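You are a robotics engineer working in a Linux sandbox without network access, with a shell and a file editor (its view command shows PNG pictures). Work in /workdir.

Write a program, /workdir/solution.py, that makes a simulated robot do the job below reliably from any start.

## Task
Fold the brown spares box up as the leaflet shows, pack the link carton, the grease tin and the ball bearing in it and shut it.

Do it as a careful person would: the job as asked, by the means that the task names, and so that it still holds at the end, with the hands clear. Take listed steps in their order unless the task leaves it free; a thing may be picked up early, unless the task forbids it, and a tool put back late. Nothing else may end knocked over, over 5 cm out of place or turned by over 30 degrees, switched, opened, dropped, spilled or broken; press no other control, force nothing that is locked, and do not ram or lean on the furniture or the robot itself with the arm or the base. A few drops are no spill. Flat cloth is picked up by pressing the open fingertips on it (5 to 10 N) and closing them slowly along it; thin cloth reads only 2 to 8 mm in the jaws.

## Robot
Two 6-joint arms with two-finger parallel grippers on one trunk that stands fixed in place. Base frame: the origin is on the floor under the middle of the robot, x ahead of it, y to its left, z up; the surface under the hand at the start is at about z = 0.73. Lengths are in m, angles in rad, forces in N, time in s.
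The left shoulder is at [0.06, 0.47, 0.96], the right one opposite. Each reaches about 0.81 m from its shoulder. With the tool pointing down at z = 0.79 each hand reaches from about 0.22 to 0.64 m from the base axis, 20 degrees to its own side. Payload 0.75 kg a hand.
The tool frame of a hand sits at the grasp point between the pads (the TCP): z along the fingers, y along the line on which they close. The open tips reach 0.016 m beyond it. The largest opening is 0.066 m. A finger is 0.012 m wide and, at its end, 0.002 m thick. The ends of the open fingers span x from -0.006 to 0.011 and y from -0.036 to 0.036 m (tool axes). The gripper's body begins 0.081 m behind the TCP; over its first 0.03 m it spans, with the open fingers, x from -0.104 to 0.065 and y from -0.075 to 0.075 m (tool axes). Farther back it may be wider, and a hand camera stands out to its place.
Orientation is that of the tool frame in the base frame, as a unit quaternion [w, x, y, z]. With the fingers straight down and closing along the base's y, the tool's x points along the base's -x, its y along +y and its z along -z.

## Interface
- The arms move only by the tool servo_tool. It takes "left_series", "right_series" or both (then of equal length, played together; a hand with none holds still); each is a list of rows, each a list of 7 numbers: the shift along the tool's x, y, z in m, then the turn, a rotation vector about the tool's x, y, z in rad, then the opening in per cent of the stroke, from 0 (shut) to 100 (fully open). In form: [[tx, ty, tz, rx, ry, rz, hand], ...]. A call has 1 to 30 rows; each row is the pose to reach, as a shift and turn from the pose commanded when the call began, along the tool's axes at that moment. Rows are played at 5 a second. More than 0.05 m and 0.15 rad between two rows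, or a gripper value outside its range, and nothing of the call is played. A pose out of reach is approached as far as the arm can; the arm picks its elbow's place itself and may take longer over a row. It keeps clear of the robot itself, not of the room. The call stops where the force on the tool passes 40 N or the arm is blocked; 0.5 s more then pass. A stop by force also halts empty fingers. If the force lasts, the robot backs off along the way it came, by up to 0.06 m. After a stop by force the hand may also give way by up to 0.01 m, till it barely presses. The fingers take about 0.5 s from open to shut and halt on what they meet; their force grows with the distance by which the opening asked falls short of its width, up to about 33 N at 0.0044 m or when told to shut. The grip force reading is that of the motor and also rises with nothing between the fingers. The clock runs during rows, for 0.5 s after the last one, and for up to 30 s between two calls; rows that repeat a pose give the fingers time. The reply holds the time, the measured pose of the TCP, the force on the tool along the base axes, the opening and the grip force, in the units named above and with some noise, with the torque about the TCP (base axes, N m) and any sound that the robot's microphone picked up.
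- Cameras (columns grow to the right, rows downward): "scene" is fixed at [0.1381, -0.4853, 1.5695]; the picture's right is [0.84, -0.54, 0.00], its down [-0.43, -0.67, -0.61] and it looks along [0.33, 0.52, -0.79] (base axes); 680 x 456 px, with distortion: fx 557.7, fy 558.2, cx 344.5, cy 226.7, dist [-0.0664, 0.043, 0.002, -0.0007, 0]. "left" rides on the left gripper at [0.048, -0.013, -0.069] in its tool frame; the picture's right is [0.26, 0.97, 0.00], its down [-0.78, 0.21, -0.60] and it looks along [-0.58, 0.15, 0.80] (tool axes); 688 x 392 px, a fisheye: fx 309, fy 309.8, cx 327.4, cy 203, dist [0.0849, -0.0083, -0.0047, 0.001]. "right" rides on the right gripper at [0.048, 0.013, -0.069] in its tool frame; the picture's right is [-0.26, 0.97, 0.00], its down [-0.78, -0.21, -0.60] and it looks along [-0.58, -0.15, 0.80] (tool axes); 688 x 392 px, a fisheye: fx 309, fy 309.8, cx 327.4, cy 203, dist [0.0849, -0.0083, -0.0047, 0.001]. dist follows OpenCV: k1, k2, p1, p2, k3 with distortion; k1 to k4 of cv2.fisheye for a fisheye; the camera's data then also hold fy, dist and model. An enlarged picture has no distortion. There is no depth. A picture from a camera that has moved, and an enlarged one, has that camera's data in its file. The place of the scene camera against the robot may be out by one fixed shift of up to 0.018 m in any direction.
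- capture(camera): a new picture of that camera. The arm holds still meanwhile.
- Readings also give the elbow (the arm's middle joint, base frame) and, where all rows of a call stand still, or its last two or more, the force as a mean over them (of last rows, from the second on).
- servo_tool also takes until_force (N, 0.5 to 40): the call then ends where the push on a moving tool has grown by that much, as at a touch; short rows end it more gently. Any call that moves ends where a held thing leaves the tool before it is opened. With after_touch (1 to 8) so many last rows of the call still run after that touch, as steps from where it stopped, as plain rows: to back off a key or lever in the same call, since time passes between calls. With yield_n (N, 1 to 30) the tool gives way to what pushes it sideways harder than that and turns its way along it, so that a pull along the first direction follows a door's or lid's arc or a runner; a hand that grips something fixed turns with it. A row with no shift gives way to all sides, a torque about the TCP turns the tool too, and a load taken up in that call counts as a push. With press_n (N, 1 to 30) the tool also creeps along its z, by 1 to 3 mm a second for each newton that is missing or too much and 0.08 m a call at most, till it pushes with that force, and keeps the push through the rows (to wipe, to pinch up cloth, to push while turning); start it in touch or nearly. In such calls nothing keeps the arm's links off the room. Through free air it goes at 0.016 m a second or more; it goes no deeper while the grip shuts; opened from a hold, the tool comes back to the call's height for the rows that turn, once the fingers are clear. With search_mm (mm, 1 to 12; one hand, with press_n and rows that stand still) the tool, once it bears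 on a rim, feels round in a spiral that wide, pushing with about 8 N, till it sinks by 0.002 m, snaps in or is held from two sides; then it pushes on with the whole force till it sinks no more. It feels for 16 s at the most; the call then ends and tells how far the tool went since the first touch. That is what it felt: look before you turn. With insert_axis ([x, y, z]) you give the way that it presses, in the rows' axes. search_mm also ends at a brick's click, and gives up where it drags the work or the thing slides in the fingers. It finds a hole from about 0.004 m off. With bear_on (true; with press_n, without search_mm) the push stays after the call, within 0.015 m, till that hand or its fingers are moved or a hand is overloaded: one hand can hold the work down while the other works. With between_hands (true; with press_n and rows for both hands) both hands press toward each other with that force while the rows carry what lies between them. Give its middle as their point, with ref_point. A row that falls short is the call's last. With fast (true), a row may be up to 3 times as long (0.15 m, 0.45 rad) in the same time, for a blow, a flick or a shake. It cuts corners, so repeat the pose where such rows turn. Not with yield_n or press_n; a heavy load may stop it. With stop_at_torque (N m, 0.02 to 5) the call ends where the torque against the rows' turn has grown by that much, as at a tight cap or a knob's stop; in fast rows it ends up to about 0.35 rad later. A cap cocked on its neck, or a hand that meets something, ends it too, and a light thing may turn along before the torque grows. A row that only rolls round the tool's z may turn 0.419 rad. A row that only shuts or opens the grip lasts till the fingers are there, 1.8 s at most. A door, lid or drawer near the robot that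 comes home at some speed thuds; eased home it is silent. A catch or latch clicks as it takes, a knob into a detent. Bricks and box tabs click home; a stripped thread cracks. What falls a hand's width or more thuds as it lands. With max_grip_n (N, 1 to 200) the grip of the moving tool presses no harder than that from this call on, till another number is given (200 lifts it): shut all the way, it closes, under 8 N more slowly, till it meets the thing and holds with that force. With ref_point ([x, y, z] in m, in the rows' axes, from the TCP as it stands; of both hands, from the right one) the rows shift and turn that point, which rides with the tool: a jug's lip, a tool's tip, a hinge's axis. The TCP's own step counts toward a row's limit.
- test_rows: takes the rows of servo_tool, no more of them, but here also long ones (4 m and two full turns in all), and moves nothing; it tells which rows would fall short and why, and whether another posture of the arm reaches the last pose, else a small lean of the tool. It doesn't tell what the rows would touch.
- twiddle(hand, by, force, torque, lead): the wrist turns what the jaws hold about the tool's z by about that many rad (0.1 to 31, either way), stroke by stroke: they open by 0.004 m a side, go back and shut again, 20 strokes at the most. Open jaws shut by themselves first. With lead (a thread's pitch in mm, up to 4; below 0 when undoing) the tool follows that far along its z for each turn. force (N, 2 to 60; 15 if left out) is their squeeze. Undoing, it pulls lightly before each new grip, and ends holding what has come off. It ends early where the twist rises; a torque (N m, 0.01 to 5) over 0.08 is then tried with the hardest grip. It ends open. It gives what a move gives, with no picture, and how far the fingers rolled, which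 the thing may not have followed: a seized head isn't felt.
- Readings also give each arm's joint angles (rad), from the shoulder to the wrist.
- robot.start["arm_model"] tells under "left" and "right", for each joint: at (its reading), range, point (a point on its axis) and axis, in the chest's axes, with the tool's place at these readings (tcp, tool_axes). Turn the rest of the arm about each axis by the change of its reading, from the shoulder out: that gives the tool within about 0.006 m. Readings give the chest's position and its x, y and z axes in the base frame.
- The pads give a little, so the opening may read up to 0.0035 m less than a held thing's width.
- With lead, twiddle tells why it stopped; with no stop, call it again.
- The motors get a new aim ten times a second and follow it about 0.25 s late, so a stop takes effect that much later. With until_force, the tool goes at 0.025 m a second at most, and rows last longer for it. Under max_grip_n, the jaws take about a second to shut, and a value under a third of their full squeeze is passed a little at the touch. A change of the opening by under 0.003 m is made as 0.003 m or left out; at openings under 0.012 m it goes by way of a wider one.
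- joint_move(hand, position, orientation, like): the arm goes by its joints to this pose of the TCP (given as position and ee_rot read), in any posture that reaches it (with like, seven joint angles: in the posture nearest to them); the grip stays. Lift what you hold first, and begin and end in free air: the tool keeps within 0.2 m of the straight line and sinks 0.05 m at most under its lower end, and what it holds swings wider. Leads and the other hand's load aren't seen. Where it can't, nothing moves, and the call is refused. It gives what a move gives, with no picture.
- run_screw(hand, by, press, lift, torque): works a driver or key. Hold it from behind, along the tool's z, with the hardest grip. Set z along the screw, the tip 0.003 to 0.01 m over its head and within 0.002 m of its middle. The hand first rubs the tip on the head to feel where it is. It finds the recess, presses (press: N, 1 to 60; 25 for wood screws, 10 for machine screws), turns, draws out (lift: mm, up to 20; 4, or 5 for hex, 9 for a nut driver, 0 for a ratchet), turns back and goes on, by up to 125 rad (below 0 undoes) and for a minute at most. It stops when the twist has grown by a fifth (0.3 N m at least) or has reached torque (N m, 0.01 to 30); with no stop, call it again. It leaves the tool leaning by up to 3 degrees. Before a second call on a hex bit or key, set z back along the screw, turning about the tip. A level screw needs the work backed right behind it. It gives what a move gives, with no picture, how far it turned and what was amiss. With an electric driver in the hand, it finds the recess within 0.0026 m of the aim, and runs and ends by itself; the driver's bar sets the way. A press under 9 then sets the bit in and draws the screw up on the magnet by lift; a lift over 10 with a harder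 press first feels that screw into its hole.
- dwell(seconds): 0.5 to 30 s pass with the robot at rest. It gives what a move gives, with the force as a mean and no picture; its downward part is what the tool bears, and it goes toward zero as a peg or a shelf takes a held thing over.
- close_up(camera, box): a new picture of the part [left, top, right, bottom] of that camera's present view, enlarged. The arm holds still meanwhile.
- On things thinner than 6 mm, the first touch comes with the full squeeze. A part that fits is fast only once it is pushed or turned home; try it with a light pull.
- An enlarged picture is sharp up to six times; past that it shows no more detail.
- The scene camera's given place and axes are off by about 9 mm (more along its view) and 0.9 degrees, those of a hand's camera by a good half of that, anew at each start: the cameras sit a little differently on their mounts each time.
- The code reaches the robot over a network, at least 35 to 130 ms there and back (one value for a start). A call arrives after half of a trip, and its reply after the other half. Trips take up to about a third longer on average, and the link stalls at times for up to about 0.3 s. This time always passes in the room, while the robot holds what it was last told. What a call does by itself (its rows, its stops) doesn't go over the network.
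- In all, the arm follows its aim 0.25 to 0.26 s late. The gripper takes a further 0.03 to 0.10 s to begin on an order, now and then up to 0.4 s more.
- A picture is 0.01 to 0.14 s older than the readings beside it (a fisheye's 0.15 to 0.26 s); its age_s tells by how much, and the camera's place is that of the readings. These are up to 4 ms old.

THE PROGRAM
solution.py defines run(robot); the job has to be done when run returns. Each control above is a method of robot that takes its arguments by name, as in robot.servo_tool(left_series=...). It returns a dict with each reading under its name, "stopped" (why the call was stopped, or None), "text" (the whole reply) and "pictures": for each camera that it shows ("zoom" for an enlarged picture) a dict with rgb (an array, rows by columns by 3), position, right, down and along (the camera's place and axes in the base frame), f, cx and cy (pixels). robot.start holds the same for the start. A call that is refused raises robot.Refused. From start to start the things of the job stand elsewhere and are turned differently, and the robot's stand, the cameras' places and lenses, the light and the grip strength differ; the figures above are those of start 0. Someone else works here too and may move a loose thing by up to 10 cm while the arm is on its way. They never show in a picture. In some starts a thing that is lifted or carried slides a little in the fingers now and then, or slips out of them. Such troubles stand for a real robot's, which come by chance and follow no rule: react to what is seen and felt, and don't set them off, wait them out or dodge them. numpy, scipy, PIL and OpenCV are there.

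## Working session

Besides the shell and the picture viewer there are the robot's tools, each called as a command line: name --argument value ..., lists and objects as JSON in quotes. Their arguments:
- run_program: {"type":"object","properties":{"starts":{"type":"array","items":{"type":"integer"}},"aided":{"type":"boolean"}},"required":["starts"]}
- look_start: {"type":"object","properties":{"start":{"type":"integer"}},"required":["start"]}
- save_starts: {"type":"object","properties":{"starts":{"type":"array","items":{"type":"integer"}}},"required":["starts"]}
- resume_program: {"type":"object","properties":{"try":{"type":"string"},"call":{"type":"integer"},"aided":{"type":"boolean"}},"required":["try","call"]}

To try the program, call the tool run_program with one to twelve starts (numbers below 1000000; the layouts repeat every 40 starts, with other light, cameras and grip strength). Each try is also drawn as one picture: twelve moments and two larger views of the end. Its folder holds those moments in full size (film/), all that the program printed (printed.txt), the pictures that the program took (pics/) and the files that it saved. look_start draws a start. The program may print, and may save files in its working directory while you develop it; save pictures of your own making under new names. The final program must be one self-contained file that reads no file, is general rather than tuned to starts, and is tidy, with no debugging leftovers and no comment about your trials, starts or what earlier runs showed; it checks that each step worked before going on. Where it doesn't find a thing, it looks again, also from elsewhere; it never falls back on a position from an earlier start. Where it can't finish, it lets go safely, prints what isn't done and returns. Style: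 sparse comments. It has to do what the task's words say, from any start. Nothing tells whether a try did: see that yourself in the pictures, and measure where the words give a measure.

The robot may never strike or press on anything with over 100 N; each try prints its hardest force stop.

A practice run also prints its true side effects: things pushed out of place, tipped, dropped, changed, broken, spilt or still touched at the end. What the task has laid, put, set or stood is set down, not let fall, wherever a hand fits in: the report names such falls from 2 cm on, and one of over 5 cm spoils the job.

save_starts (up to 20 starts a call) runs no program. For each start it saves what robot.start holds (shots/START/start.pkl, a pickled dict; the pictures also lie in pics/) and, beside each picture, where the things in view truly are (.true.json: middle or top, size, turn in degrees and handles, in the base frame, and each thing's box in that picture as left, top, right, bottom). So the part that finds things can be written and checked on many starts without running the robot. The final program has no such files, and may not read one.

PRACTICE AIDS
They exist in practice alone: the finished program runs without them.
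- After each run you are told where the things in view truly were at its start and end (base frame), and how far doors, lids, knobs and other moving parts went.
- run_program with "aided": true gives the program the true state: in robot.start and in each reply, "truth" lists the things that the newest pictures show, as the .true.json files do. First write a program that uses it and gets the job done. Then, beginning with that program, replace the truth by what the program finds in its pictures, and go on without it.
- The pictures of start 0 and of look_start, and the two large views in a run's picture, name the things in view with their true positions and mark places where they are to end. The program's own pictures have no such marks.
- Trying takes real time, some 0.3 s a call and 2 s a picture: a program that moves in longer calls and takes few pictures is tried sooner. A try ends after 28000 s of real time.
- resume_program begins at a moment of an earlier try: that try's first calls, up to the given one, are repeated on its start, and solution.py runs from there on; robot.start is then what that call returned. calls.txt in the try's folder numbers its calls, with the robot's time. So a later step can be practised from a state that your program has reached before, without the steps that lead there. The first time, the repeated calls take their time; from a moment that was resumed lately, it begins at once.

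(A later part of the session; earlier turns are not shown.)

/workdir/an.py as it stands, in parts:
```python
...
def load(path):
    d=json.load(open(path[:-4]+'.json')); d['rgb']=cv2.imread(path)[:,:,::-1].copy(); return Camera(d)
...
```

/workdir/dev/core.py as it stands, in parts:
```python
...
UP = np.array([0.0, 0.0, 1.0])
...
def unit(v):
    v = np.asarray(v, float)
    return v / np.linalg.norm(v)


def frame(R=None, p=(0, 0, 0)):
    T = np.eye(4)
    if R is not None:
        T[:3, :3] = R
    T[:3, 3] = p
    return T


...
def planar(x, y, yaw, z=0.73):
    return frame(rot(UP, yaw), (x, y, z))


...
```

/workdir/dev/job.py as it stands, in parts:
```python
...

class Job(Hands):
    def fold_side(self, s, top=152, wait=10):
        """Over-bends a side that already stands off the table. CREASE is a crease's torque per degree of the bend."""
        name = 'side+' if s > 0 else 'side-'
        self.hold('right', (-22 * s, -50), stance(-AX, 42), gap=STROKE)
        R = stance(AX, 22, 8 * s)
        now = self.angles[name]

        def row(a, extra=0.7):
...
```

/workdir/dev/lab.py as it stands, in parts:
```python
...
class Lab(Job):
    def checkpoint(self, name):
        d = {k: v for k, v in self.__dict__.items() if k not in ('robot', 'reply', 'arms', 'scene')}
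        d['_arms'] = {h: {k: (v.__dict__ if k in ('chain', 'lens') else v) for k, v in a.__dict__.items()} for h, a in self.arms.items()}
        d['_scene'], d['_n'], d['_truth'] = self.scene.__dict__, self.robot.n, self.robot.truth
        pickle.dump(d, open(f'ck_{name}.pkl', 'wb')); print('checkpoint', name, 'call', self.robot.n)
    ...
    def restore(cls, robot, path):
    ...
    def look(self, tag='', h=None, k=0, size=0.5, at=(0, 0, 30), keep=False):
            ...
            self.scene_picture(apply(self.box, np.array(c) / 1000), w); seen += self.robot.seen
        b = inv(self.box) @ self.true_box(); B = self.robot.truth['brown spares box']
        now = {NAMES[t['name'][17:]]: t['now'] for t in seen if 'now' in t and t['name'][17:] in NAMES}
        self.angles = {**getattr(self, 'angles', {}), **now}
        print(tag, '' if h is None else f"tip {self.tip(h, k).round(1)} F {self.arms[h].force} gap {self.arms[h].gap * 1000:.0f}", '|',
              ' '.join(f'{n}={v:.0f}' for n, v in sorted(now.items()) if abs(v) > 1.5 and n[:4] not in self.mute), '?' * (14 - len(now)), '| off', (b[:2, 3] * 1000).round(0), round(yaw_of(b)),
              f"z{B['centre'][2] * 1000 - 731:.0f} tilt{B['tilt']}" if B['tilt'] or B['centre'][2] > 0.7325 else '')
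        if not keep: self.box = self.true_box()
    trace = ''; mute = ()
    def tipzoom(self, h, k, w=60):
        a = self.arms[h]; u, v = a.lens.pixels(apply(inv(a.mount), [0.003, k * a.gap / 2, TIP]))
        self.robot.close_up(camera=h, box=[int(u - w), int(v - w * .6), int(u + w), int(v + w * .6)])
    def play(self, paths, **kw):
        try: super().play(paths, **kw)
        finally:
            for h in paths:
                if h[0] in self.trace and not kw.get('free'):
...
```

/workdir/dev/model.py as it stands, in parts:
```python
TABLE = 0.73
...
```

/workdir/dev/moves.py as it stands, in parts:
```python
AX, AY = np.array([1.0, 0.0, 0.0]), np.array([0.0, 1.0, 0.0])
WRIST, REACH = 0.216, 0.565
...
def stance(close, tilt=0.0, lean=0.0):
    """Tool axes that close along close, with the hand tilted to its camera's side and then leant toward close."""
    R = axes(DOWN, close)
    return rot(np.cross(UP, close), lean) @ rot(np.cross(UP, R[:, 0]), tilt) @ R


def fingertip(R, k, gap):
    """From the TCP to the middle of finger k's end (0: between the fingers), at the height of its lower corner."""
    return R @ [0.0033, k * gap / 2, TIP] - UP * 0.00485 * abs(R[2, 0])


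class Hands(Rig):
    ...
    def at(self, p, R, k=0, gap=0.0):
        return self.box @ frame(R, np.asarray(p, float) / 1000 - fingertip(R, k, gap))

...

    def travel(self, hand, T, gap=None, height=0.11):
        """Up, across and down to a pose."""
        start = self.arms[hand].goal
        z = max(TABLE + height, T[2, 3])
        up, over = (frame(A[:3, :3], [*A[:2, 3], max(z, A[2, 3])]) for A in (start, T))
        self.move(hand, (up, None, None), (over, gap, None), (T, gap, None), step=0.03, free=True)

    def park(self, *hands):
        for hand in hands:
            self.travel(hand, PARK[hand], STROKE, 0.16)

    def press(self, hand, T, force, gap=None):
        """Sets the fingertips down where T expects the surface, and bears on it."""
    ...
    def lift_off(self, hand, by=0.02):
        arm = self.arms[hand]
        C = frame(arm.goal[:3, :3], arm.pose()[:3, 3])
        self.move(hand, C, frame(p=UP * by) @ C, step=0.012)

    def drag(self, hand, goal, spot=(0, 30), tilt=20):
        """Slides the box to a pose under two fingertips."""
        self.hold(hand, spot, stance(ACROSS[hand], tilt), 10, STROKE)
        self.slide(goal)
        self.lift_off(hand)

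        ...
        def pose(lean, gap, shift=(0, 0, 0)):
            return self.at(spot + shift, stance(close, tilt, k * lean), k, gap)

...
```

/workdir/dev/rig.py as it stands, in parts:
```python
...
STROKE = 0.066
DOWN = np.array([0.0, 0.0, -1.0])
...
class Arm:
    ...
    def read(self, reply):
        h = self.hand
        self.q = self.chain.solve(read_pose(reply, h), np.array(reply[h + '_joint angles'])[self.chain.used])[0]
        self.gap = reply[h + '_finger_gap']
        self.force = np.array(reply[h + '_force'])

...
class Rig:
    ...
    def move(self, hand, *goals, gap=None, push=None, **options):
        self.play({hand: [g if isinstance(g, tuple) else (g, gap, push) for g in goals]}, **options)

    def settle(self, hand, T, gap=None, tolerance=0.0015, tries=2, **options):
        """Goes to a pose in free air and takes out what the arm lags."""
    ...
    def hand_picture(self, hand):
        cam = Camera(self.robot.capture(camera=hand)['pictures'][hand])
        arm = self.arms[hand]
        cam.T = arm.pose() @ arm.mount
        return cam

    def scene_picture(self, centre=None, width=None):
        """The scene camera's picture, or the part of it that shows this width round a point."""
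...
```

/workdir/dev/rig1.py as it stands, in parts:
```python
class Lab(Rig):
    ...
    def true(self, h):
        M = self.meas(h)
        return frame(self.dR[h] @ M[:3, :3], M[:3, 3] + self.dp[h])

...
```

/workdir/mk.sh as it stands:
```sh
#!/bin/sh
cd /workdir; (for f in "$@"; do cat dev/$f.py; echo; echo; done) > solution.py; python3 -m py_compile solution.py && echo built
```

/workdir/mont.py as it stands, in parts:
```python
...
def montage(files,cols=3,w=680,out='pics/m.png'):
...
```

resume_program --try "046_start12" --call 286 --aided true

```text
start 12: the program crashed; ended at 487 s after 21 calls; force stops 0; side effects: none; picture: runs/047_start12/film.png
truly, at the start (base frame, m): brown spares box middle [0.421, 0.032, 0.731], turned -1.0 degrees; link carton middle [0.562, -0.223, 0.739], turned -148.0 degrees; brown spares box inside top [0.421, 0.034, 0.733], turned -1.0 degrees; grease tin middle [0.316, -0.218, 0.739], turned 109.0 degrees; ball bearing middle [0.461, -0.201, 0.739], turned -28.0 degrees; brown spares box left side middle [0.314, 0.034, 0.731], turned to 0.0 degrees (shut 90.0, open 0.0); brown spares box left back ear middle [0.316, 0.145, 0.731], turned to 0.0 degrees (shut 90.0, open 0.0); brown spares box back wall middle [0.423, 0.144, 0.731], turned to -0.0 degrees (shut 90.0, open 0.0); wheel fork middle [0.404, -0.439, 0.751], turned -88.0 degrees; brown spares box left front ear middle [0.312, -0.078, 0.731], turned to -0.0 degrees (shut 90.0, open 0.0); brown spares box left lid wing middle [0.329, 0.255, 0.731], turned to 0.0 degrees (shut 90.0, open 0.0); brown spares box inner wall middle [0.417, -0.136, 0.731], turned to 0.0 degrees (shut 90.0, open 0.0); brown spares box front wall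 middle [0.418, -0.08, 0.731], turned to -0.0 degrees (shut 90.0, open 0.0); brown spares box lid middle [0.425, 0.25, 0.731], turned to 0.0 degrees (shut 90.0, open 0.0); wheel fork middle [0.274, -0.437, 0.751], turned -92.0 degrees; wheel fork middle [0.404, -0.509, 0.751], turned -93.0 degrees
truly, at the end (base frame, m): brown spares box middle [0.37, 0.111, 0.732], turned 0.0 degrees; link carton middle [0.562, -0.223, 0.739], turned -148.0 degrees; brown spares box inside top [0.37, 0.113, 0.733], turned 0.0 degrees; grease tin middle [0.316, -0.218, 0.739], turned 109.0 degrees; ball bearing middle [0.461, -0.201, 0.739], turned -28.0 degrees; brown spares box wall top middle [0.371, 0.027, 0.782], turned to 89.3 degrees (shut 90.0, open 0.0); brown spares box right side middle [0.451, 0.112, 0.757], turned to 90.0 degrees (shut 90.0, open 0.0); brown spares box inner wall middle [0.371, 0.031, 0.757], turned to 89.9 degrees (shut 90.0, open 0.0); brown spares box front wall middle [0.371, 0.024, 0.757], turned to 89.4 degrees (shut 90.0, open 0.0); brown spares box right back ear middle [0.424, 0.203, 0.756], turned to 72.4 degrees (shut 90.0, open 0.0); brown spares box left side middle [0.288, 0.11, 0.757], turned to 90.0 degrees (shut 90.0, open 0.0); brown spares box left front ear middle [0.318, 0.027, 0.757], turned to 89.6 degrees (shut 90.0, open 0.0); brown spares box back wall middle [0.369, 0.223, 0.732], turned to -0.0 degrees (shut 90.0, open 0.0); brown spares box left back ear middle [0.313, 0.205, 0.756], turned to 65.6 degrees (shut 90.0, open 0.0); brown spares box lid middle [0.368, 0.329, 0.731], turned to -0.0 degrees (shut 90.0, open 0.0); brown spares box right lid wing middle [0.465, 0.333, 0.732], turned to 0.0 degrees (shut 90.0,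 open 0.0)
truly, parts that move: brown spares box left side turns from 90 (shut) to 0 (open) degrees: 0 at the start, 0 to 90.1 on the way, 90 at the end; brown spares box left back ear turns from 90 (shut) to 0 (open) degrees: 0 at the start, 0 to 65.6 on the way, 65.6 at the end; brown spares box back wall turns from 90 (shut) to 0 (open) degrees: -0 at the start, -0 to -0 on the way, -0 at the end; brown spares box left front ear turns from 90 (shut) to 0 (open) degrees: -0 at the start, -0 to 89.6 on the way, 89.6 at the end; brown spares box left lid wing turns from 90 (shut) to 0 (open) degrees: 0 at the start, 0 to 0 on the way, 0 at the end; brown spares box inner wall turns from 90 (shut) to 0 (open) degrees: 0 at the start, 0 to 110.8 on the way, 89.9 at the end; brown spares box front wall turns from 90 (shut) to 0 (open) degrees: -0 at the start, -0 to 90 on the way, 89.4 at the end; brown spares box lid turns from 90 (shut) to 0 (open) degrees: 0 at the start, 0 to 0 on the way, -0 at the end
 / -43.8,-80.7,54.0 g0.0/23 F-3,-4,4 d1,0,3 r0.1,-0.3,0.3
   294r -44.0,-80.8,53.3 / -44.0,-80.8,53.3 g0.0/23 F-0,1,17 d-0,-0,-1 r0.1,-0.2,0.0
pressed -45 tip [-44.  -80.8  53.3] F [-0.3  1.2 16.9] gap 0 | front=90 inner=92 top=87 ??? | off [-0. -0.] 0 
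   296r -45.0,-82.7,68.3 / -45.0,-82.7,68.3 g0.0/23 F-1,-1,-3 d-1,-2,-5 r0.5,0.2,-0.1
off tip [-45.  -82.7  68.3] F [-1.3 -1.3 -3. ] gap 0 | front=89 inner=92 top=87 ??? | off [-0. -0.] 0 
   300r 46.4,-79.9,63.3 / 46.4,-79.9,63.3 g0.0/23 F-1,-2,0 d1,1,3 r-0.5,-0.3,0.4
   301r 45.4,-80.3,61.7 / 45.4,-80.3,61.7 g0.0/23 F-2,-6,1 d0,1,2 r-0.0,-0.0,0.1
   302r 45.2,-78.8,53.2 / 45.2,-78.8,53.2 g0.0/23 F-0,0,1 d0,2,2 r-0.6,-0.1,-0.0
   303r 45.3,-79.1,52.8 / 45.3,-79.1,52.8 g0.0/23 F1,0,18 d0,-0,-0 r0.0,0.1,0.3
pressed 45 tip [ 45.3 -79.1  52.8] F [ 0.7  0.  17.8] gap 0 | front=89 inner=90 top=89 ??? | off [-0. -0.] 0 
   305r 43.3,-79.6,66.9 / 43.3,-79.6,66.9 g0.0/24 F-0,-0,-2 d-2,-0,-6 r0.4,0.8,0.0
off tip [ 43.3 -79.6  66.9] F [-0.5 -0.1 -1.6] gap 0 | front=89 inner=90 top=89 ??? | off [-0. -0.] 0 
Traceback (most recent call last):
  File "solution.py", line 1035, in run
    g.lift_off('left'); g.park('right', 'left')
                        ~~~~~~^^^^^^^^^^^^^^^^^
  File "solution.py", line 745, in park
    self.travel(hand, PARK[hand], STROKE, 0.16)
    ~~~~~~~~~~~^^^^^^^^^^^^^^^^^^^^^^^^^^^^^^^^
  File "solution.py", line 741, in travel
    self.move(hand, (up, None, None), (over, gap, None), (T, gap, None), step=0.03, free=True)
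    ~~~~~~~~~^^^^^^^^^^^^^^^^^^^^^^^^^^^^^^^^^^^^^^^^^^^^^^^^^^^^^^^^^^^^^^^^^^^^^^^^^^^^^^^^^
  File "solution.py", line 549, in move
    self.play({hand: [g if isinstance(g, tuple) else (g, gap, push) for g in goals]}, **options)
    ~~~~~~~~~^^^^^^^^^^^^^^^^^^^^^^^^^^^^^^^^^^^^^^^^^^^^^^^^^^^^^^^^^^^^^^^^^^^^^^^^^^^^^^^^^^^
  File "solution.py", line 1013, in play
    try: super().play(paths, **kw)
         ~~~~~~~~~~~~^^^^^^^^^^^^^
  File "solution.py", line 526, in play
    orders = {h: self.arms[h].orders(r)[:30] for h, r in rows.items()}
                 ~~~~~~~~~~~~~~~~~~~^^^
  File "solution.py", line 476, in orders
    raise Trouble(f'the {self.hand} hand cannot reach {T[:3, 3].round(3)}')
<run_path>.Trouble: the right hand cannot reach [0.418 0.033 1.   ]
```

```bash
cd /workdir && head -c 1500 runs/047_start12/printed.txt; echo; tail -n 32 runs/047_start12/calls.txt | cut -c1-220; grep -il "click" -r runs/*/printed.txt runs/*/calls.txt | head; python3 - <<'EOF'
import pickle
s=pickle.load(open('/workdir/shots/12/start.pkl','rb'))
print(s.keys()); print(s['text'][:1500])
EOF
```

```text
   287r -54.7,-93.9,75.2 / -54.6,-68.5,75.4 g25.4/0 F3,5,-0 d0,2,1 r-0.3,-0.1,0.3
out tip [-54.6 -68.5  75.4] F [ 2.6  5.1 -0.3] gap 25 | front=90 inner=103 top=76 ??? | off [-0. -0.] 0 
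   291r -44.4,-79.6,63.8 / -44.4,-79.6,63.8 g0.0/23 F-1,-4,0 d1,1,4 r-0.5,-0.2,0.2
   292r -44.7,-81.0,61.6 / -44.7,-81.0,61.6 g0.0/23 F-2,-4,-0 d0,-0,2 r-0.1,-0.0,0.2
  SOUND 293 heard: click, click
   293r -43.8,-80.7,54.0 / -43.8,-80.7,54.0 g0.0/23 F-3,-4,4 d1,0,3 r0.1,-0.3,0.3
   294r -44.0,-80.8,53.3 / -44.0,-80.8,53.3 g0.0/23 F-0,1,17 d-0,-0,-1 r0.1,-0.2,0.0
pressed -45 tip [-44.  -80.8  53.3] F [-0.3  1.2 16.9] gap 0 | front=90 inner=92 top=87 ??? | off [-0. -0.] 0 
   296r -45.0,-82.7,68.3 / -45.0,-82.7,68.3 g0.0/23 F-1,-1,-3 d-1,-2,-5 r0.5,0.2,-0.1
off tip [-45.  -82.7  68.3] F [-1.3 -1.3 -3. ] gap 0 | front=89 inner=92 top=87 ??? | off [-0. -0.] 0 
   300r 46.4,-79.9,63.3 / 46.4,-79.9,63.3 g0.0/23 F-1,-2,0 d1,1,3 r-0.5,-0.3,0.4
   301r 45.4,-80.3,61.7 / 45.4,-80.3,61.7 g0.0/23 F-2,-6,1 d0,1,2 r-0.0,-0.0,0.1
   302r 45.2,-78.8,53.2 / 45.2,-78.8,53.2 g0.0/23 F-0,0,1 d0,2,2 r-0.6,-0.1,-0.0
   303r 45.3,-79.1,52.8 / 45.3,-79.1,52.8 g0.0/23 F1,0,18 d0,-0,-0 r0.0,0.1,0.3
pressed 45 tip [ 45.3 -79.1  52.8] F [ 0.7  0.  17.8] gap 0 | front=89 inner=90 top=89 ??? | off [-0. -0.] 0 
   305r 43.3,-79.6,66.9 / 43.3,-79.6,66.9 g0.0/24 F-0,-0,-2 d-2,-0,-6 r0.4,0.8,0.0
off tip [ 43.3 -79.6  66.9] F [-0.5 -0.1 -1.6] gap 0 | front=89 inner=90 top=89 ??? | off [-0. -0.] 0 
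Traceback (most recent call
276 461.0 s servo_tool
277 461.1 s close_up
278 462.9 s servo_tool
279 462.9 s close_up
280 464.9 s servo_tool
281 465.0 s close_up
282 467.0 s servo_tool
283 467.0 s close_up
284 467.1 s capture
285 468.3 s servo_tool
286 468.4 s close_up
287 469.6 s servo_tool
288 469.6 s close_up
289 470.8 s servo_tool
290 471.6 s servo_tool
291 472.3 s servo_tool
292 473.1 s servo_tool
293 474.2 s servo_tool
294 475.6 s servo_tool
295 475.6 s close_up
296 477.2 s servo_tool
297 477.3 s close_up
298 478.8 s servo_tool
299 479.6 s servo_tool
300 480.3 s servo_tool
301 481.3 s servo_tool
302 482.4 s servo_tool
303 483.8 s servo_tool
304 483.8 s close_up
305 485.4 s servo_tool
306 485.4 s close_up
307 487.4 s servo_tool
runs/047_start12/printed.txt
dict_keys(['stopped', 'text', 'time', 'left_position', 'left_ee_rot', 'left_force', 'left_ft_torque', 'left_finger_gap', 'left_grip_force', 'left_joint angles', 'left_elbow', 'right_position', 'right_ee_rot', 'right_force', 'right_ft_torque', 'right_finger_gap', 'right_grip_force', 'right_joint angles', 'right_elbow', 'chest position', 'chest axes', 'pictures', 'arm_model'])
time: 0.0
left_position: [0.3416, 0.0909, 0.9926]
left_ee_rot: [-0.006, 0.003, 1.0, 0.009]
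left_force: [-0.2, 0.7, -0.2]
left_ft_torque: [0.01, -0.01, 0.01]
left_finger_gap: 0.0659
left_grip_force: 0.1
left_joint angles: [0.932, 0.422, 0.0, 1.206, 0.0, 1.536, 0.927]
left_elbow: [0.1659, 0.328, 1.2089]
right_position: [0.4377, -0.3098, 0.994]
right_ee_rot: [-0.01, -0.002, 1.0, -0.003]
right_force: [-0.1, -0.5, -0.3]
right_ft_torque: [0.01, 0.02, 0.03]
right_finger_gap: 0.0659
right_grip_force: 0.0
right_joint angles: [0.401, 0.201, 0.0, 1.532, 0.0, 1.429, 0.396]
right_elbow: [0.1691, -0.4241, 1.2421]
chest position: [-0.0002, 0.0, 0.96]
chest axes: [[1.0, 0.0, 0.0], [0.0, 1.0, 0.0], [0.0, 0.0, 1.0]]
```

```bash
cd /workdir
cat t4.py; python3 t4.py; cat cm.py; cat t3.py
```

```text
import json,glob,numpy as np
np.set_printoptions(suppress=True,linewidth=200,precision=3)
out=[]
for s in range(40):
    T={}
    for f in glob.glob(f'shots/{s}/pics/*.true.json'):
        d=json.load(open(f))
        for t in (d if isinstance(d,list) else d.get('things',d.get('truth',[]))): T[t['name']]=t
    b=T['brown spares box']; it=[(n[:1],T[n].get('centre',T[n].get('middle'))) for n in ('link carton','grease tin','ball bearing') if n in T]
    need=-1
    for n,c in it:
        r=0.042 if n=='l' else 0.026
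        dx=abs(c[0]-0.385)-0.08
        if dx<r+0.012: need=max(need,c[1]+np.sqrt(max((r+0.012)**2-max(dx,0)**2,0)))
    print(s,np.round(b['centre'][:2],3),b['yaw'],' '.join(f'{n}({c[0]:.2f},{c[1]:.2f})' for n,c in it),'front free to y',round(need,3),'yc>=',round(need+0.193,3))
0 [0.383 0.051] 5.0 l(0.60,-0.18) g(0.43,-0.27) b(0.61,-0.28) front free to y -0.227 yc>= -0.034
1 [0.433 0.145] -10.0 l(0.55,-0.08) g(0.52,-0.21) b(0.39,-0.12) front free to y -0.083 yc>= 0.11
2 [0.466 0.181] 1.0 l(0.61,-0.13) g(0.52,-0.08) b(0.44,-0.13) front free to y -0.092 yc>= 0.101
3 [0.411 0.017] -3.0 l(0.57,-0.26) g(0.49,-0.27) b(0.36,-0.35) front free to y -0.243 yc>= -0.05
4 [0.435 0.046] -6.0 l(0.60,-0.28) g(0.60,-0.18) b(0.39,-0.26) front free to y -0.221 yc>= -0.028
5 [0.408 0.124] -3.0 l(0.62,-0.17) g(0.50,-0.17) b(0.40,-0.19) front free to y -0.152 yc>= 0.041
6 [0.455 0.147] 5.0 l(0.49,-0.10) g(0.62,-0.15) b(0.46,-0.20) front free to y -0.05 yc>= 0.143
7 [0.455 0.155] 20.0 l(0.49,-0.11) g(0.48,-0.20) b(0.36,-0.12) front free to y -0.067 yc>= 0.126
8 [0.375 0.121] 3.0 l(0.31,-0.23) g(0.40,-0.14) b(0.54,-0.12) front free to y -0.105 yc>= 0.088
9 [0.401 0.205] 9.0 l(0.56,-0.16) g(0.37,-0.09) b(0.34,-0.23) front free to y -0.054 yc>= 0.139
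10 [0.413 0.122] 6.0 l(0.64,-0.24) g(0.57,-0.15) b(0.42,-0.26) front free to y -0.223 yc>= -0.03
11 [0.38  0.131] -12.0 l(0.63,-0.18) g(0.33,-0.22) b(0.30,-0.12) front free to y -0.086 yc>= 0.107
12 [0.421 0.032] -1.0 l(0.56,-0.22) g(0.32,-0.22) b(0.46,-0.20) front free to y -0.163 yc>= 0.03
13 [0.457 0.18 ] 6.0 l(0.62,-0.17) g(0.50,-0.09) b(0.36,-0.12) front free to y -0.066 yc>= 0.127
14 [0.444 0.09 ] 4.0 l(0.35,-0.17) g(0.54,-0.22) b(0.43,-0.20) front free to y -0.113 yc>= 0.08
15 [0.462 0.041] 5.0 l(0.39,-0.19) g(0.65,-0.15) b(0.56,-0.17) front free to y -0.139 yc>= 0.054
16 [0.376 0.067] 18.0 l(0.60,-0.12) g(0.32,-0.19) b(0.55,-0.20) front free to y -0.154 yc>= 0.039
17 [0.445 0.188] 2.0 l(0.30,-0.05) g(0.35,-0.17) b(0.47,-0.11) front free to y 0.001 yc>= 0.194
18 [0.366 0.147] -10.0 l(0.45,-0.14) g(0.57,-0.14) b(0.34,-0.09) front free to y -0.053 yc>= 0.14
19 [0.44  0.049] 1.0 l(0.62,-0.24) g(0.35,-0.24) b(0.29,-0.15) front free to y -0.116 yc>= 0.077
20 [0.39  0.158] -10.0 l(0.45,-0.13) g(0.34,-0.18) b(0.31,-0.09) front free to y -0.055 yc>= 0.138
21 [0.38  0.119] 9.0 l(0.51,-0.21) g(0.30,-0.25) b(0.38,-0.17) front free to y -0.134 yc>= 0.059
22 [0.408 0.07 ] 16.0 l(0.49,-0.24) g(0.46,-0.32) b(0.32,-0.23) front free to y -0.188 yc>= 0.005
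23 [0.44  0.118] 8.0 l(0.61,-0.18) g(0.52,-0.16) b(0.37,-0.10) front free to y -0.06 yc>= 0.133
24 [0.399 0.113] 14.0 l(0.56,-0.16) g(0.32,-0.18) b(0.41,-0.17) front free to y -0.129 yc>= 0.064
25 [0.387 0.058] 17.0 l(0.51,-0.16) g(0.31,-0.20) b(0.65,-0.13) front free to y -0.124 yc>= 0.069
26 [0.444 0.188] -12.0 l(0.49,-0.18) g(0.52,-0.09) b(0.40,-0.12) front free to y -0.08 yc>= 0.113
27 [0.401 0.061] 14.0 l(0.58,-0.22) g(0.48,-0.18) b(0.65,-0.12) front free to y -0.144 yc>= 0.049
28 [0.411 0.033] 19.0 l(0.64,-0.16) g(0.44,-0.23) b(0.34,-0.24) front free to y -0.191 yc>= 0.002
29 [0.369 0.122] -13.0 l(0.43,-0.16) g(0.46,-0.25) b(0.34,-0.22) front free to y -0.108 yc>= 0.085
30 [0.388 0.107] 22.0 l(0.45,-0.15) g(0.30,-0.19) b(0.33,-0.11) front free to y -0.072 yc>= 0.121
31 [0.384 0.169] 15.0 l(0.63,-0.09) g(0.44,-0.09) b(0.36,-0.10) front free to y -0.053 yc>= 0.14
32 [0.401 0.13 ] 22.0 l(0.47,-0.20) g(0.38,-0.21) b(0.29,-0.17) front free to y -0.141 yc>= 0.052
33 [0.409 0.002] 20.0 l(0.62,-0.30) g(0.46,-0.30) b(0.29,-0.25) front free to y -0.211 yc>= -0.018
34 [0.432 0.127] -3.0 l(0.65,-0.19) g(0.32,-0.11) b(0.44,-0.23) front free to y -0.076 yc>= 0.117
35 [0.445 0.13 ] -7.0 l(0.56,-0.19) g(0.46,-0.26) b(0.37,-0.24) front free to y -0.206 yc>= -0.013
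36 [0.42  0.016] 22.0 l(0.52,-0.21) g(0.53,-0.31) b(0.42,-0.23) front free to y -0.194 yc>= -0.001
37 [0.378 0.018] 10.0 l(0.57,-0.20) g(0.33,-0.24) b(0.42,-0.20) front free to y -0.166 yc>= 0.027
38 [0.39  0.077] -17.0 l(0.62,-0.21) g(0.54,-0.17) b(0.39,-0.17) front free to y -0.131 yc>= 0.062
39 [0.47 0.18] 11.0 l(0.48,-0.10) g(0.43,-0.20) b(0.34,-0.10) front free to y -0.053 yc>= 0.14
"""Offline clearance model of the two grippers (dev only)."""
import pickle, numpy as np
from scipy.spatial import ConvexHull, cKDTree
from solution import *
np.set_printoptions(suppress=True, linewidth=200, precision=2)
def cube(x, y, z): return np.array([(a, b, c) for a in x for b in y for c in z]) / 1000
def parts(h, gap):
    k = -1 if h == 'left' else 1
    return dict(fa=finger_hull(gap, -1), fb=finger_hull(gap, 1), bar=cube((-30, 30), (-75, 75), (-80, -112)), motor=cube((-35, 35), (-35, 35), (-110, -225)),
                dummy=cube((-106, -30), (-24, 24), (-95, -145)), cam=cube((30, 66), (13 * k - 20, 13 * k + 20), (-62, -105)))
rng = np.random.default_rng(0)
def surf(V, n=900):
    H = ConvexHull(V); tri = V[H.simplices]; a = np.linalg.norm(np.cross(tri[:, 1] - tri[:, 0], tri[:, 2] - tri[:, 0]), axis=1)
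    t = tri[rng.choice(len(tri), n, p=a / a.sum())]; w = rng.dirichlet([0.6] * 3, n)
    return np.vstack([(t * w[..., None]).sum(1), V])
def dist(A, B):
    d = cKDTree(surf(A)).query(surf(B))[0].min()
    e = ConvexHull(A).equations; inside = (surf(B) @ e[:, :3].T + e[:, 3]).max(1).min()
    return inside if inside < 0 else d
def clear(L, gl, Rr, gr):
    out = sorted((round(dist(apply(L, a), apply(Rr, b)) * 1000), n, m) for n, a in parts('left', gl).items() for m, b in parts('right', gr).items())
    return out[:2]
def card(h, T, gap, box, angles, skip=()):
    F = panel_frames(angles); out = []
    for name, p in PANELS.items():
        if name in skip: continue
        V = apply(box @ F[name], np.array([(x, y, z) for x, y in p[3] for z in (0, 3)]) / 1000)
        out += [(round(dist(apply(T, a), V) * 1000), n, name) for n, a in parts(h, gap).items()]
    return sorted(out)[:4]
def low(h, T, gap): return sorted((round((apply(T, a)[:, 2].min() - TABLE) * 1000), n) for n, a in parts(h, gap).items() if n[0] != 'f')[:2]
st = pickle.load(open('shots/12/start.pkl', 'rb'))
C = {h: Chain(st, h) for h in HANDS}
Q0 = {h: C[h].solve(PARK[h], np.array(st[h + '_joint angles'])[C[h].used])[0] for h in HANDS}
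def ik(h, T):
    q = Q0[h]
    for s in np.linspace(0, 1, 12): q, m = C[h].solve(blend(PARK[h], T, s), q)
    return q.round(2).tolist(), round(m, 4), round(np.linalg.norm(apply(T, [0, 0, -0.2]) - C[h].shoulder), 3)
def at(box, p, R, k=0, gap=0.0): return box @ frame(R, np.asarray(p, float) / 1000 - fingertip(R, k, gap))
class Dry(Job):
    """Plays ops without a robot and reports the least clearances."""
    def __init__(self, box, angles):
        class R_: start = st
        super().__init__(R_()); self.box, self.angles = box, dict(angles); self.worst = []
        for h, a in self.arms.items(): a.goal, a.grip, a.q = PARK[h], STROKE, Q0[h]
    def play(self, paths, **kw):
        for goals in zip(*paths.values()):
            for h, (T, gap, push) in zip(paths, goals):
                a = self.arms[h]
                miss = 0
                for s in np.linspace(0.1, 1, 10):
                    a.q, m = a.chain.solve(blend(a.goal, T, s), a.q); miss = max(miss, m); self.worst += [('q5', round(a.q[4], 2), h), ('miss', -round(m, 3), h)]
                a.goal, a.grip = T, a.grip if gap is None else gap; a.gap = a.grip
                d = np.linalg.norm(apply(T, [0, 0, -0.2]) - a.chain.shoulder)
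                self.worst += [('reach', -round(d, 3), h), ('q5', round(abs(a.q[4]), 2), h), ('q6', -round(abs(a.q[5]), 2), h), ('low', *low(h, T, a.grip)[0], h)]
            L, R = self.arms['left'], self.arms['right']
            if np.linalg.norm(L.goal[:3, 3] - R.goal[:3, 3]) < 0.3: self.worst.append(('hands', *clear(L.goal, L.grip, R.goal, R.grip)[0], self.tip('right').round()))
    def peek(self, *a, **k): pass
    def report(self, tag):
        print(tag, [min((w for w in self.worst if w[0] == k), key=lambda w: w[1], default=None) for k in ('miss', 'reach', 'q5', 'q6', 'low', 'hands')]); self.worst = []
        for h, a in self.arms.items(): a.goal, a.grip, a.q = PARK[h], STROKE, Q0[h]
np.set_printoptions(legacy='1.25')
from cm import *
A={'side+':90,'side-':90,'bear+':-40,'bear-':-40,'fear+':-40,'fear-':-40,'inner':11,'top':4}
for y in (0.15,0.19):
  d=Dry(planar(0.385,y,0),A)
  d.hold('right', (0, -56), stance(-AX, 43), 15)
  for n in ('bear-', 'bear+'): d.fold_ear('left', n)
  d.report('back')
  d.hold('left', (0, 28), stance(AX, 38), 15)
  for n in ('fear-', 'fear+'): d.fold_ear('right', n)
  d.report('front')
```

View /workdir/start0/pics/000_scene.png

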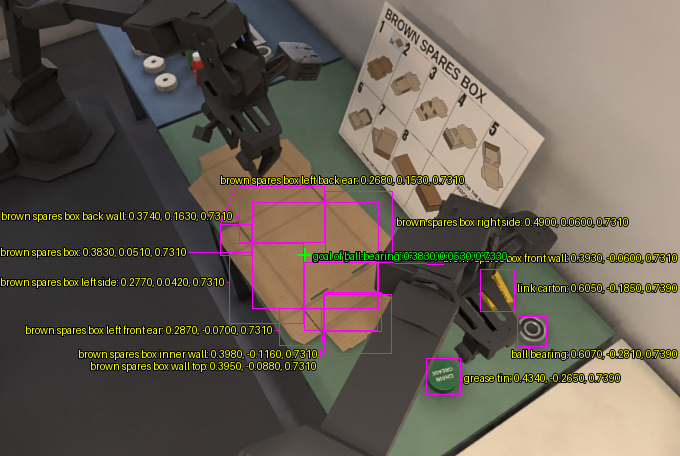

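```bash
cd /workdir && cat > t5.py <<'EOF'
import json,glob,numpy as np,collections
np.set_printoptions(suppress=True,linewidth=200,precision=3)
names=collections.Counter()
for s in range(40):
    T={}
    for f in glob.glob(f'shots/{s}/pics/*.true.json'):
        d=json.load(open(f))
        for t in (d if isinstance(d,list) else d.get('things',d.get('truth',[]))): T[t['name']]=t
    names.update(k for k in T if 'spares' not in k)
    c=T['link carton']; p=np.array(c['centre'][:2])-[0.06,-0.47]
    a=(c['yaw']-np.degrees(np.arctan2(p[1],p[0]))+90)%180-90
    if np.linalg.norm(p)>0.6: print(s,'carton d',round(np.linalg.norm(p),3),'long axis off shoulder dir',round(a), c['size'])
print(names); print(T['link carton'],T['grease tin'],T['ball bearing'])
EOF
python3 t5.py; cat an.py; python3 - <<'EOF'
import sys; sys.path.insert(0,'/workdir'); import os; os.chdir('/workdir')
from mont import montage
montage([f'shots/{s}/pics/000_scene.png' for s in (31,27,25,16,2,15)],3,640)
EOF
```

```text
0 carton d 0.615 long axis off shoulder dir 46 [0.072, 0.042, 0.018]
1 carton d 0.63 long axis off shoulder dir -9 [0.072, 0.042, 0.018]
2 carton d 0.651 long axis off shoulder dir -25 [0.072, 0.042, 0.018]
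5 carton d 0.639 long axis off shoulder dir 23 [0.072, 0.042, 0.018]
10 carton d 0.628 long axis off shoulder dir 7 [0.072, 0.042, 0.018]
11 carton d 0.637 long axis off shoulder dir 81 [0.072, 0.042, 0.018]
13 carton d 0.634 long axis off shoulder dir 31 [0.072, 0.042, 0.018]
16 carton d 0.64 long axis off shoulder dir -47 [0.072, 0.042, 0.018]
19 carton d 0.606 long axis off shoulder dir -88 [0.072, 0.042, 0.018]
23 carton d 0.626 long axis off shoulder dir -72 [0.072, 0.042, 0.018]
28 carton d 0.656 long axis off shoulder dir 0 [0.072, 0.042, 0.018]
31 carton d 0.686 long axis off shoulder dir 82 [0.072, 0.042, 0.018]
34 carton d 0.648 long axis off shoulder dir 46 [0.072, 0.042, 0.018]
38 carton d 0.619 long axis off shoulder dir 76 [0.072, 0.042, 0.018]
Counter({'link carton': 40, 'grease tin': 40, 'ball bearing': 40, 'wheel fork': 23, 'box leaflet': 10})
{'name': 'link carton', 'centre': [0.479, -0.105, 0.739], 'size': [0.072, 0.042, 0.018], 'yaw': -33.0, 'tilt': 0, 'foot_top_z': [0.73, 0.748], 'box': [50, 64, 100, 133]} {'name': 'grease tin', 'centre': [0.433, -0.204, 0.739], 'size': [0.052, 0.052, 0.018], 'yaw': -64.0, 'tilt': 0, 'foot_top_z': [0.73, 0.748], 'box': [-5, 36, 41, 91]} {'name': 'ball bearing', 'centre': [0.343, -0.102, 0.739], 'size': [0.047, 0.047, 0.018], 'yaw': 161.0, 'tilt': 0, 'foot_top_z': [0.73, 0.748], 'box': [37, -35, 96, 27]}
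import sys,json,glob,pickle
exec(open('/workdir/dev/core.py').read())
np.set_printoptions(suppress=True,linewidth=200,precision=4)
def load(path):
    d=json.load(open(path[:-4]+'.json')); d['rgb']=cv2.imread(path)[:,:,::-1].copy(); return Camera(d)
def rectify(cam,B,xr,yr,s,z=0.003):
    Y,X=np.meshgrid(np.arange(*yr,1/s),np.arange(*xr,1/s))
    P=apply(B,np.stack([X/1000,Y/1000,np.full_like(X,z)],-1))
    uv=cam.project(P).astype(np.float32)
    return cv2.remap(cam.rgb,uv[...,0],uv[...,1],cv2.INTER_CUBIC)
```

View /workdir/pics/m.png

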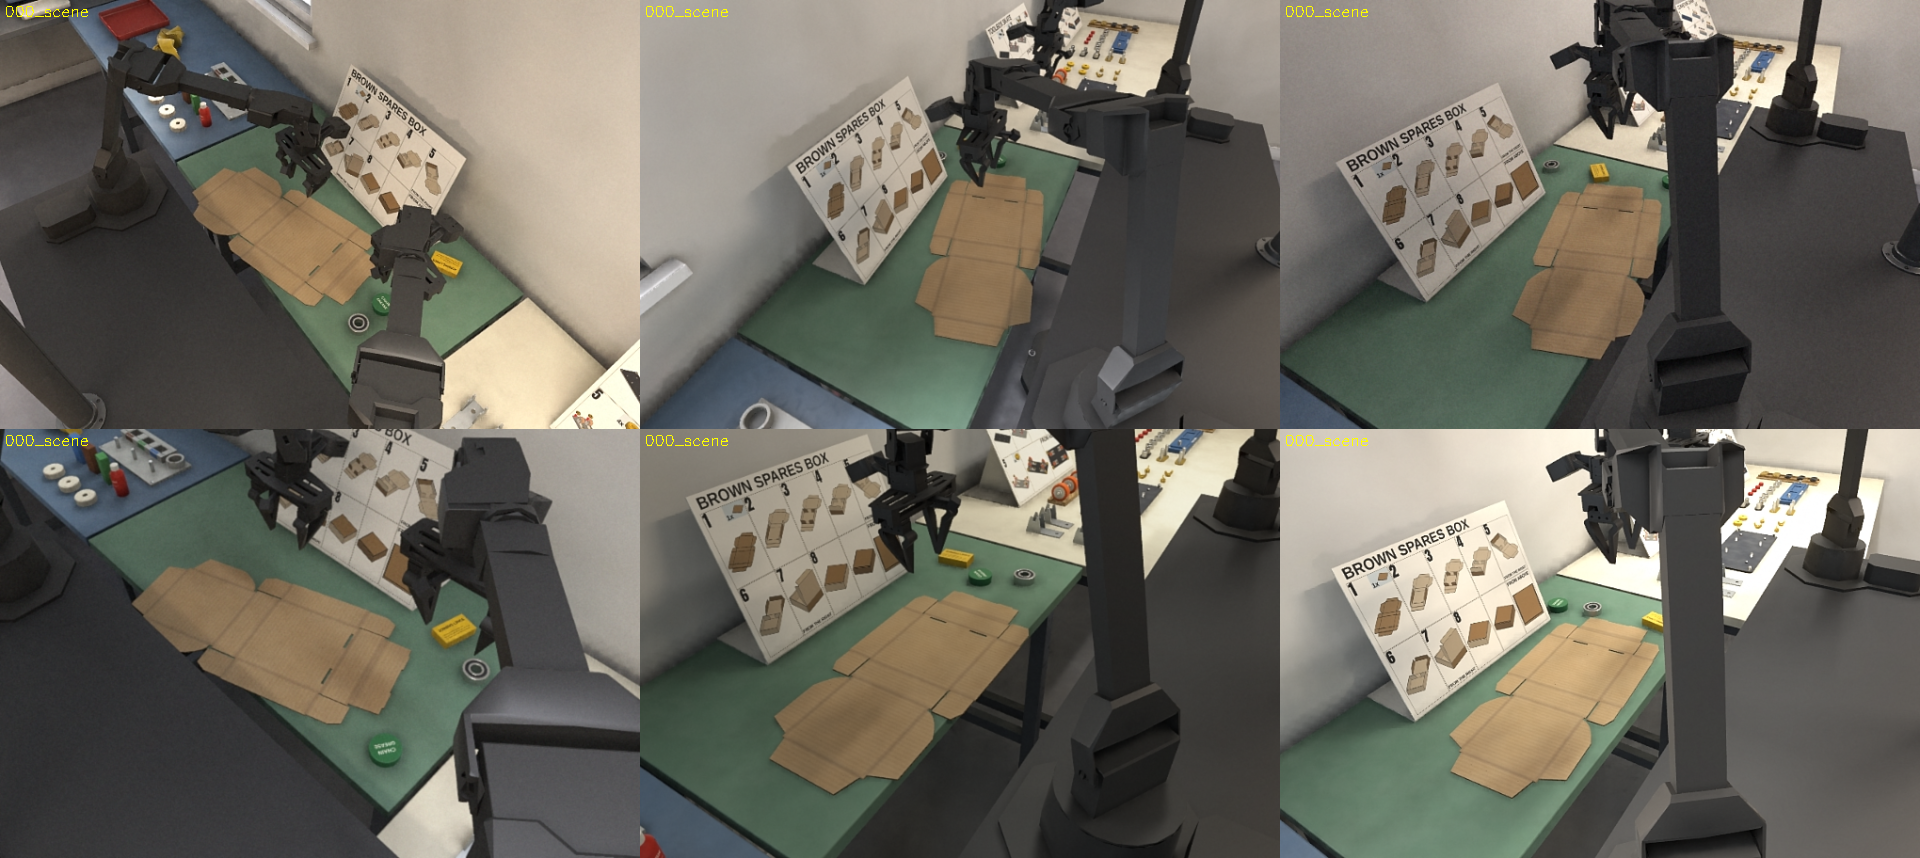

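```bash
cd /workdir && python3 - <<'EOF'
import re
s=open('dev/moves.py').read()
old=s[s.index("    def travel("):s.index("    def park(")]
new='''    def travel(self, hand, T, gap=None, height=0.11):
        """Up, across and down to a pose."""
        start = self.arms[hand].goal
        up, over = (frame(A[:3, :3], [*A[:2, 3], max(TABLE + height, A[2, 3])]) for A in (start, T))
        self.move(hand, (up, None, None), (over, gap, None), (T, gap, None), step=0.03, free=True)

'''
s=s.replace(old,new)
open('dev/moves.py','w').write(s)
EOF
cat > dev/pack.py <<'EOF'
class Packer(Hands):
    def fingers_at(self, p, height, R):
        return frame(R, [*p[:2], TABLE + height] - fingertip(R, 0, 0))

    def rake(self, name, goal):
        """Slides a thing over the table under two fingertips."""
        start = self.things[name][:2, 3]
        way = np.r_[goal - start, 0]
        d = self.arms['right'].chain.shoulder - [*start, TABLE + HEIGHT]
        for tilt in range(0, 44, 2):
            R = stance([d[1], -d[0], 0], tilt)
            if np.linalg.norm(d + R[:, 2] * WRIST) < REACH - 0.01:
                break
        C = self.press('right', self.fingers_at(start, HEIGHT, R), 5, 0.028)
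        self.move('right', frame(p=way) @ C, push=DOWN * 6 + 2.5 * unit(way), step=0.012, hold=1)
        self.lift_off('right')

    def grasp(self, name):
        T = self.things[name]
        R = stance(T[:3, 1] * np.sign(T[1, 1]) if name == CARTON else AY)
        self.travel('right', self.fingers_at(T[:3, 3], HEIGHT + 0.03, R), STROKE)
        self.settle('right', self.fingers_at(T[:3, 3], HEIGHT + 0.008, R))
        self.move('right', self.fingers_at(T[:3, 3], 0.002, R), step=0.008, hold=1)
        self.move('right', self.arms['right'].goal, gap=0, hold=6, max_grip_n=THINGS[name]['grip'])
        return abs(self.arms['right'].gap - THINGS[name]['size'][1]) < 0.005

    def put_in(self, name):
        spot, R = THINGS[name]['spot'], stance(AY)
        start = self.arms['right'].goal
        self.move('right', frame(p=UP * 0.08) @ start, self.at([*spot, 82], R), step=0.015, turn=0.07, carrying=True)
        self.move('right', self.at([*spot, 28], R), step=0.012, carrying=True)
        self.move('right', self.at([*spot, 4], R), step=0.006, hold=1, carrying=True)
        self.move('right', self.arms['right'].goal, gap=THINGS[name]['size'][1] + 0.009, hold=2, max_grip_n=200)
        self.move('right', self.at([*spot, 82], R), step=0.02)
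EOF
cat >> dev/model.py <<'EOF'


CARTON, TIN, BEARING = 'link carton', 'grease tin', 'ball bearing'
HEIGHT = 0.018
THINGS = {CARTON: dict(size=(0.072, 0.042), grip=8, spot=(0, 38)),
          TIN: dict(size=(0.052, 0.052), grip=16, spot=(-35, -21)),
          BEARING: dict(size=(0.047, 0.047), grip=20, spot=(35, -22))}
EOF
sed -i 's/^class Job(Hands):/class Job(Packer):/' dev/job.py
python3 - <<'EOF'
s=open('/workdir/dev/lab.py').read()
s=s.replace("    trace = ''; mute = ()","""    def see_things(self, tag=''):
        self.things = {}
        for n in THINGS:
            t = self.robot.truth[n]
            self.scene_picture(np.array(t['centre']), 0.25); t = self.robot.truth[n]
            self.things[n] = self.gauge @ planar(*t['centre'][:2], t['yaw'])
        print(tag, [(self.robot.truth[n]['centre'], self.robot.truth[n]['yaw']) for n in THINGS])
    trace = ''; mute = ()""")
open('/workdir/dev/lab.py','w').write(s)
EOF
cat > dev/e17.py <<'EOF'
def run(robot):
    g = Lab.restore(robot, '/workdir/runs/046_start12/ck_front.pkl'); g.mute = ('bear', 'side', 'fear')
    g.move('right', g.arms['right'].goal @ frame(p=[0, 0, -0.06]))
    for x in (-45, 45):
        g.press('right', g.at([x, -81, 53], stance(AY, 25)), 15, 0.0)
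        g.lift_off('right')
    g.lift_off('left'); g.park('right', 'left')
    g.look('parked', size=0.6); g.see_things()
    g.checkpoint('front2')
    g.trace = 'r'
    for n, goal in ((TIN, (0.31, -0.26)), (BEARING, (0.42, -0.27)), (CARTON, (0.52, -0.26))):
        g.rake(n, np.array(goal))
    g.trace = ''
    g.park('right'); g.see_things('raked')
    g.drag('left', planar(0.375, -0.08, 0), (0, 175), 20); g.park('left'); g.look('dragged', size=0.6)
    for n in THINGS:
        print(n, g.grasp(n), g.arms['right'].gap, g.reply['right_grip_force']); g.hand_picture('right')
        g.put_in(n); g.hand_picture('right')
    g.park('right'); g.look('packed', size=0.6); g.see_things()
    g.checkpoint('packed')
EOF
./mk.sh core model vision kin rig calib moves pack job lab e17
```

```text
built
```

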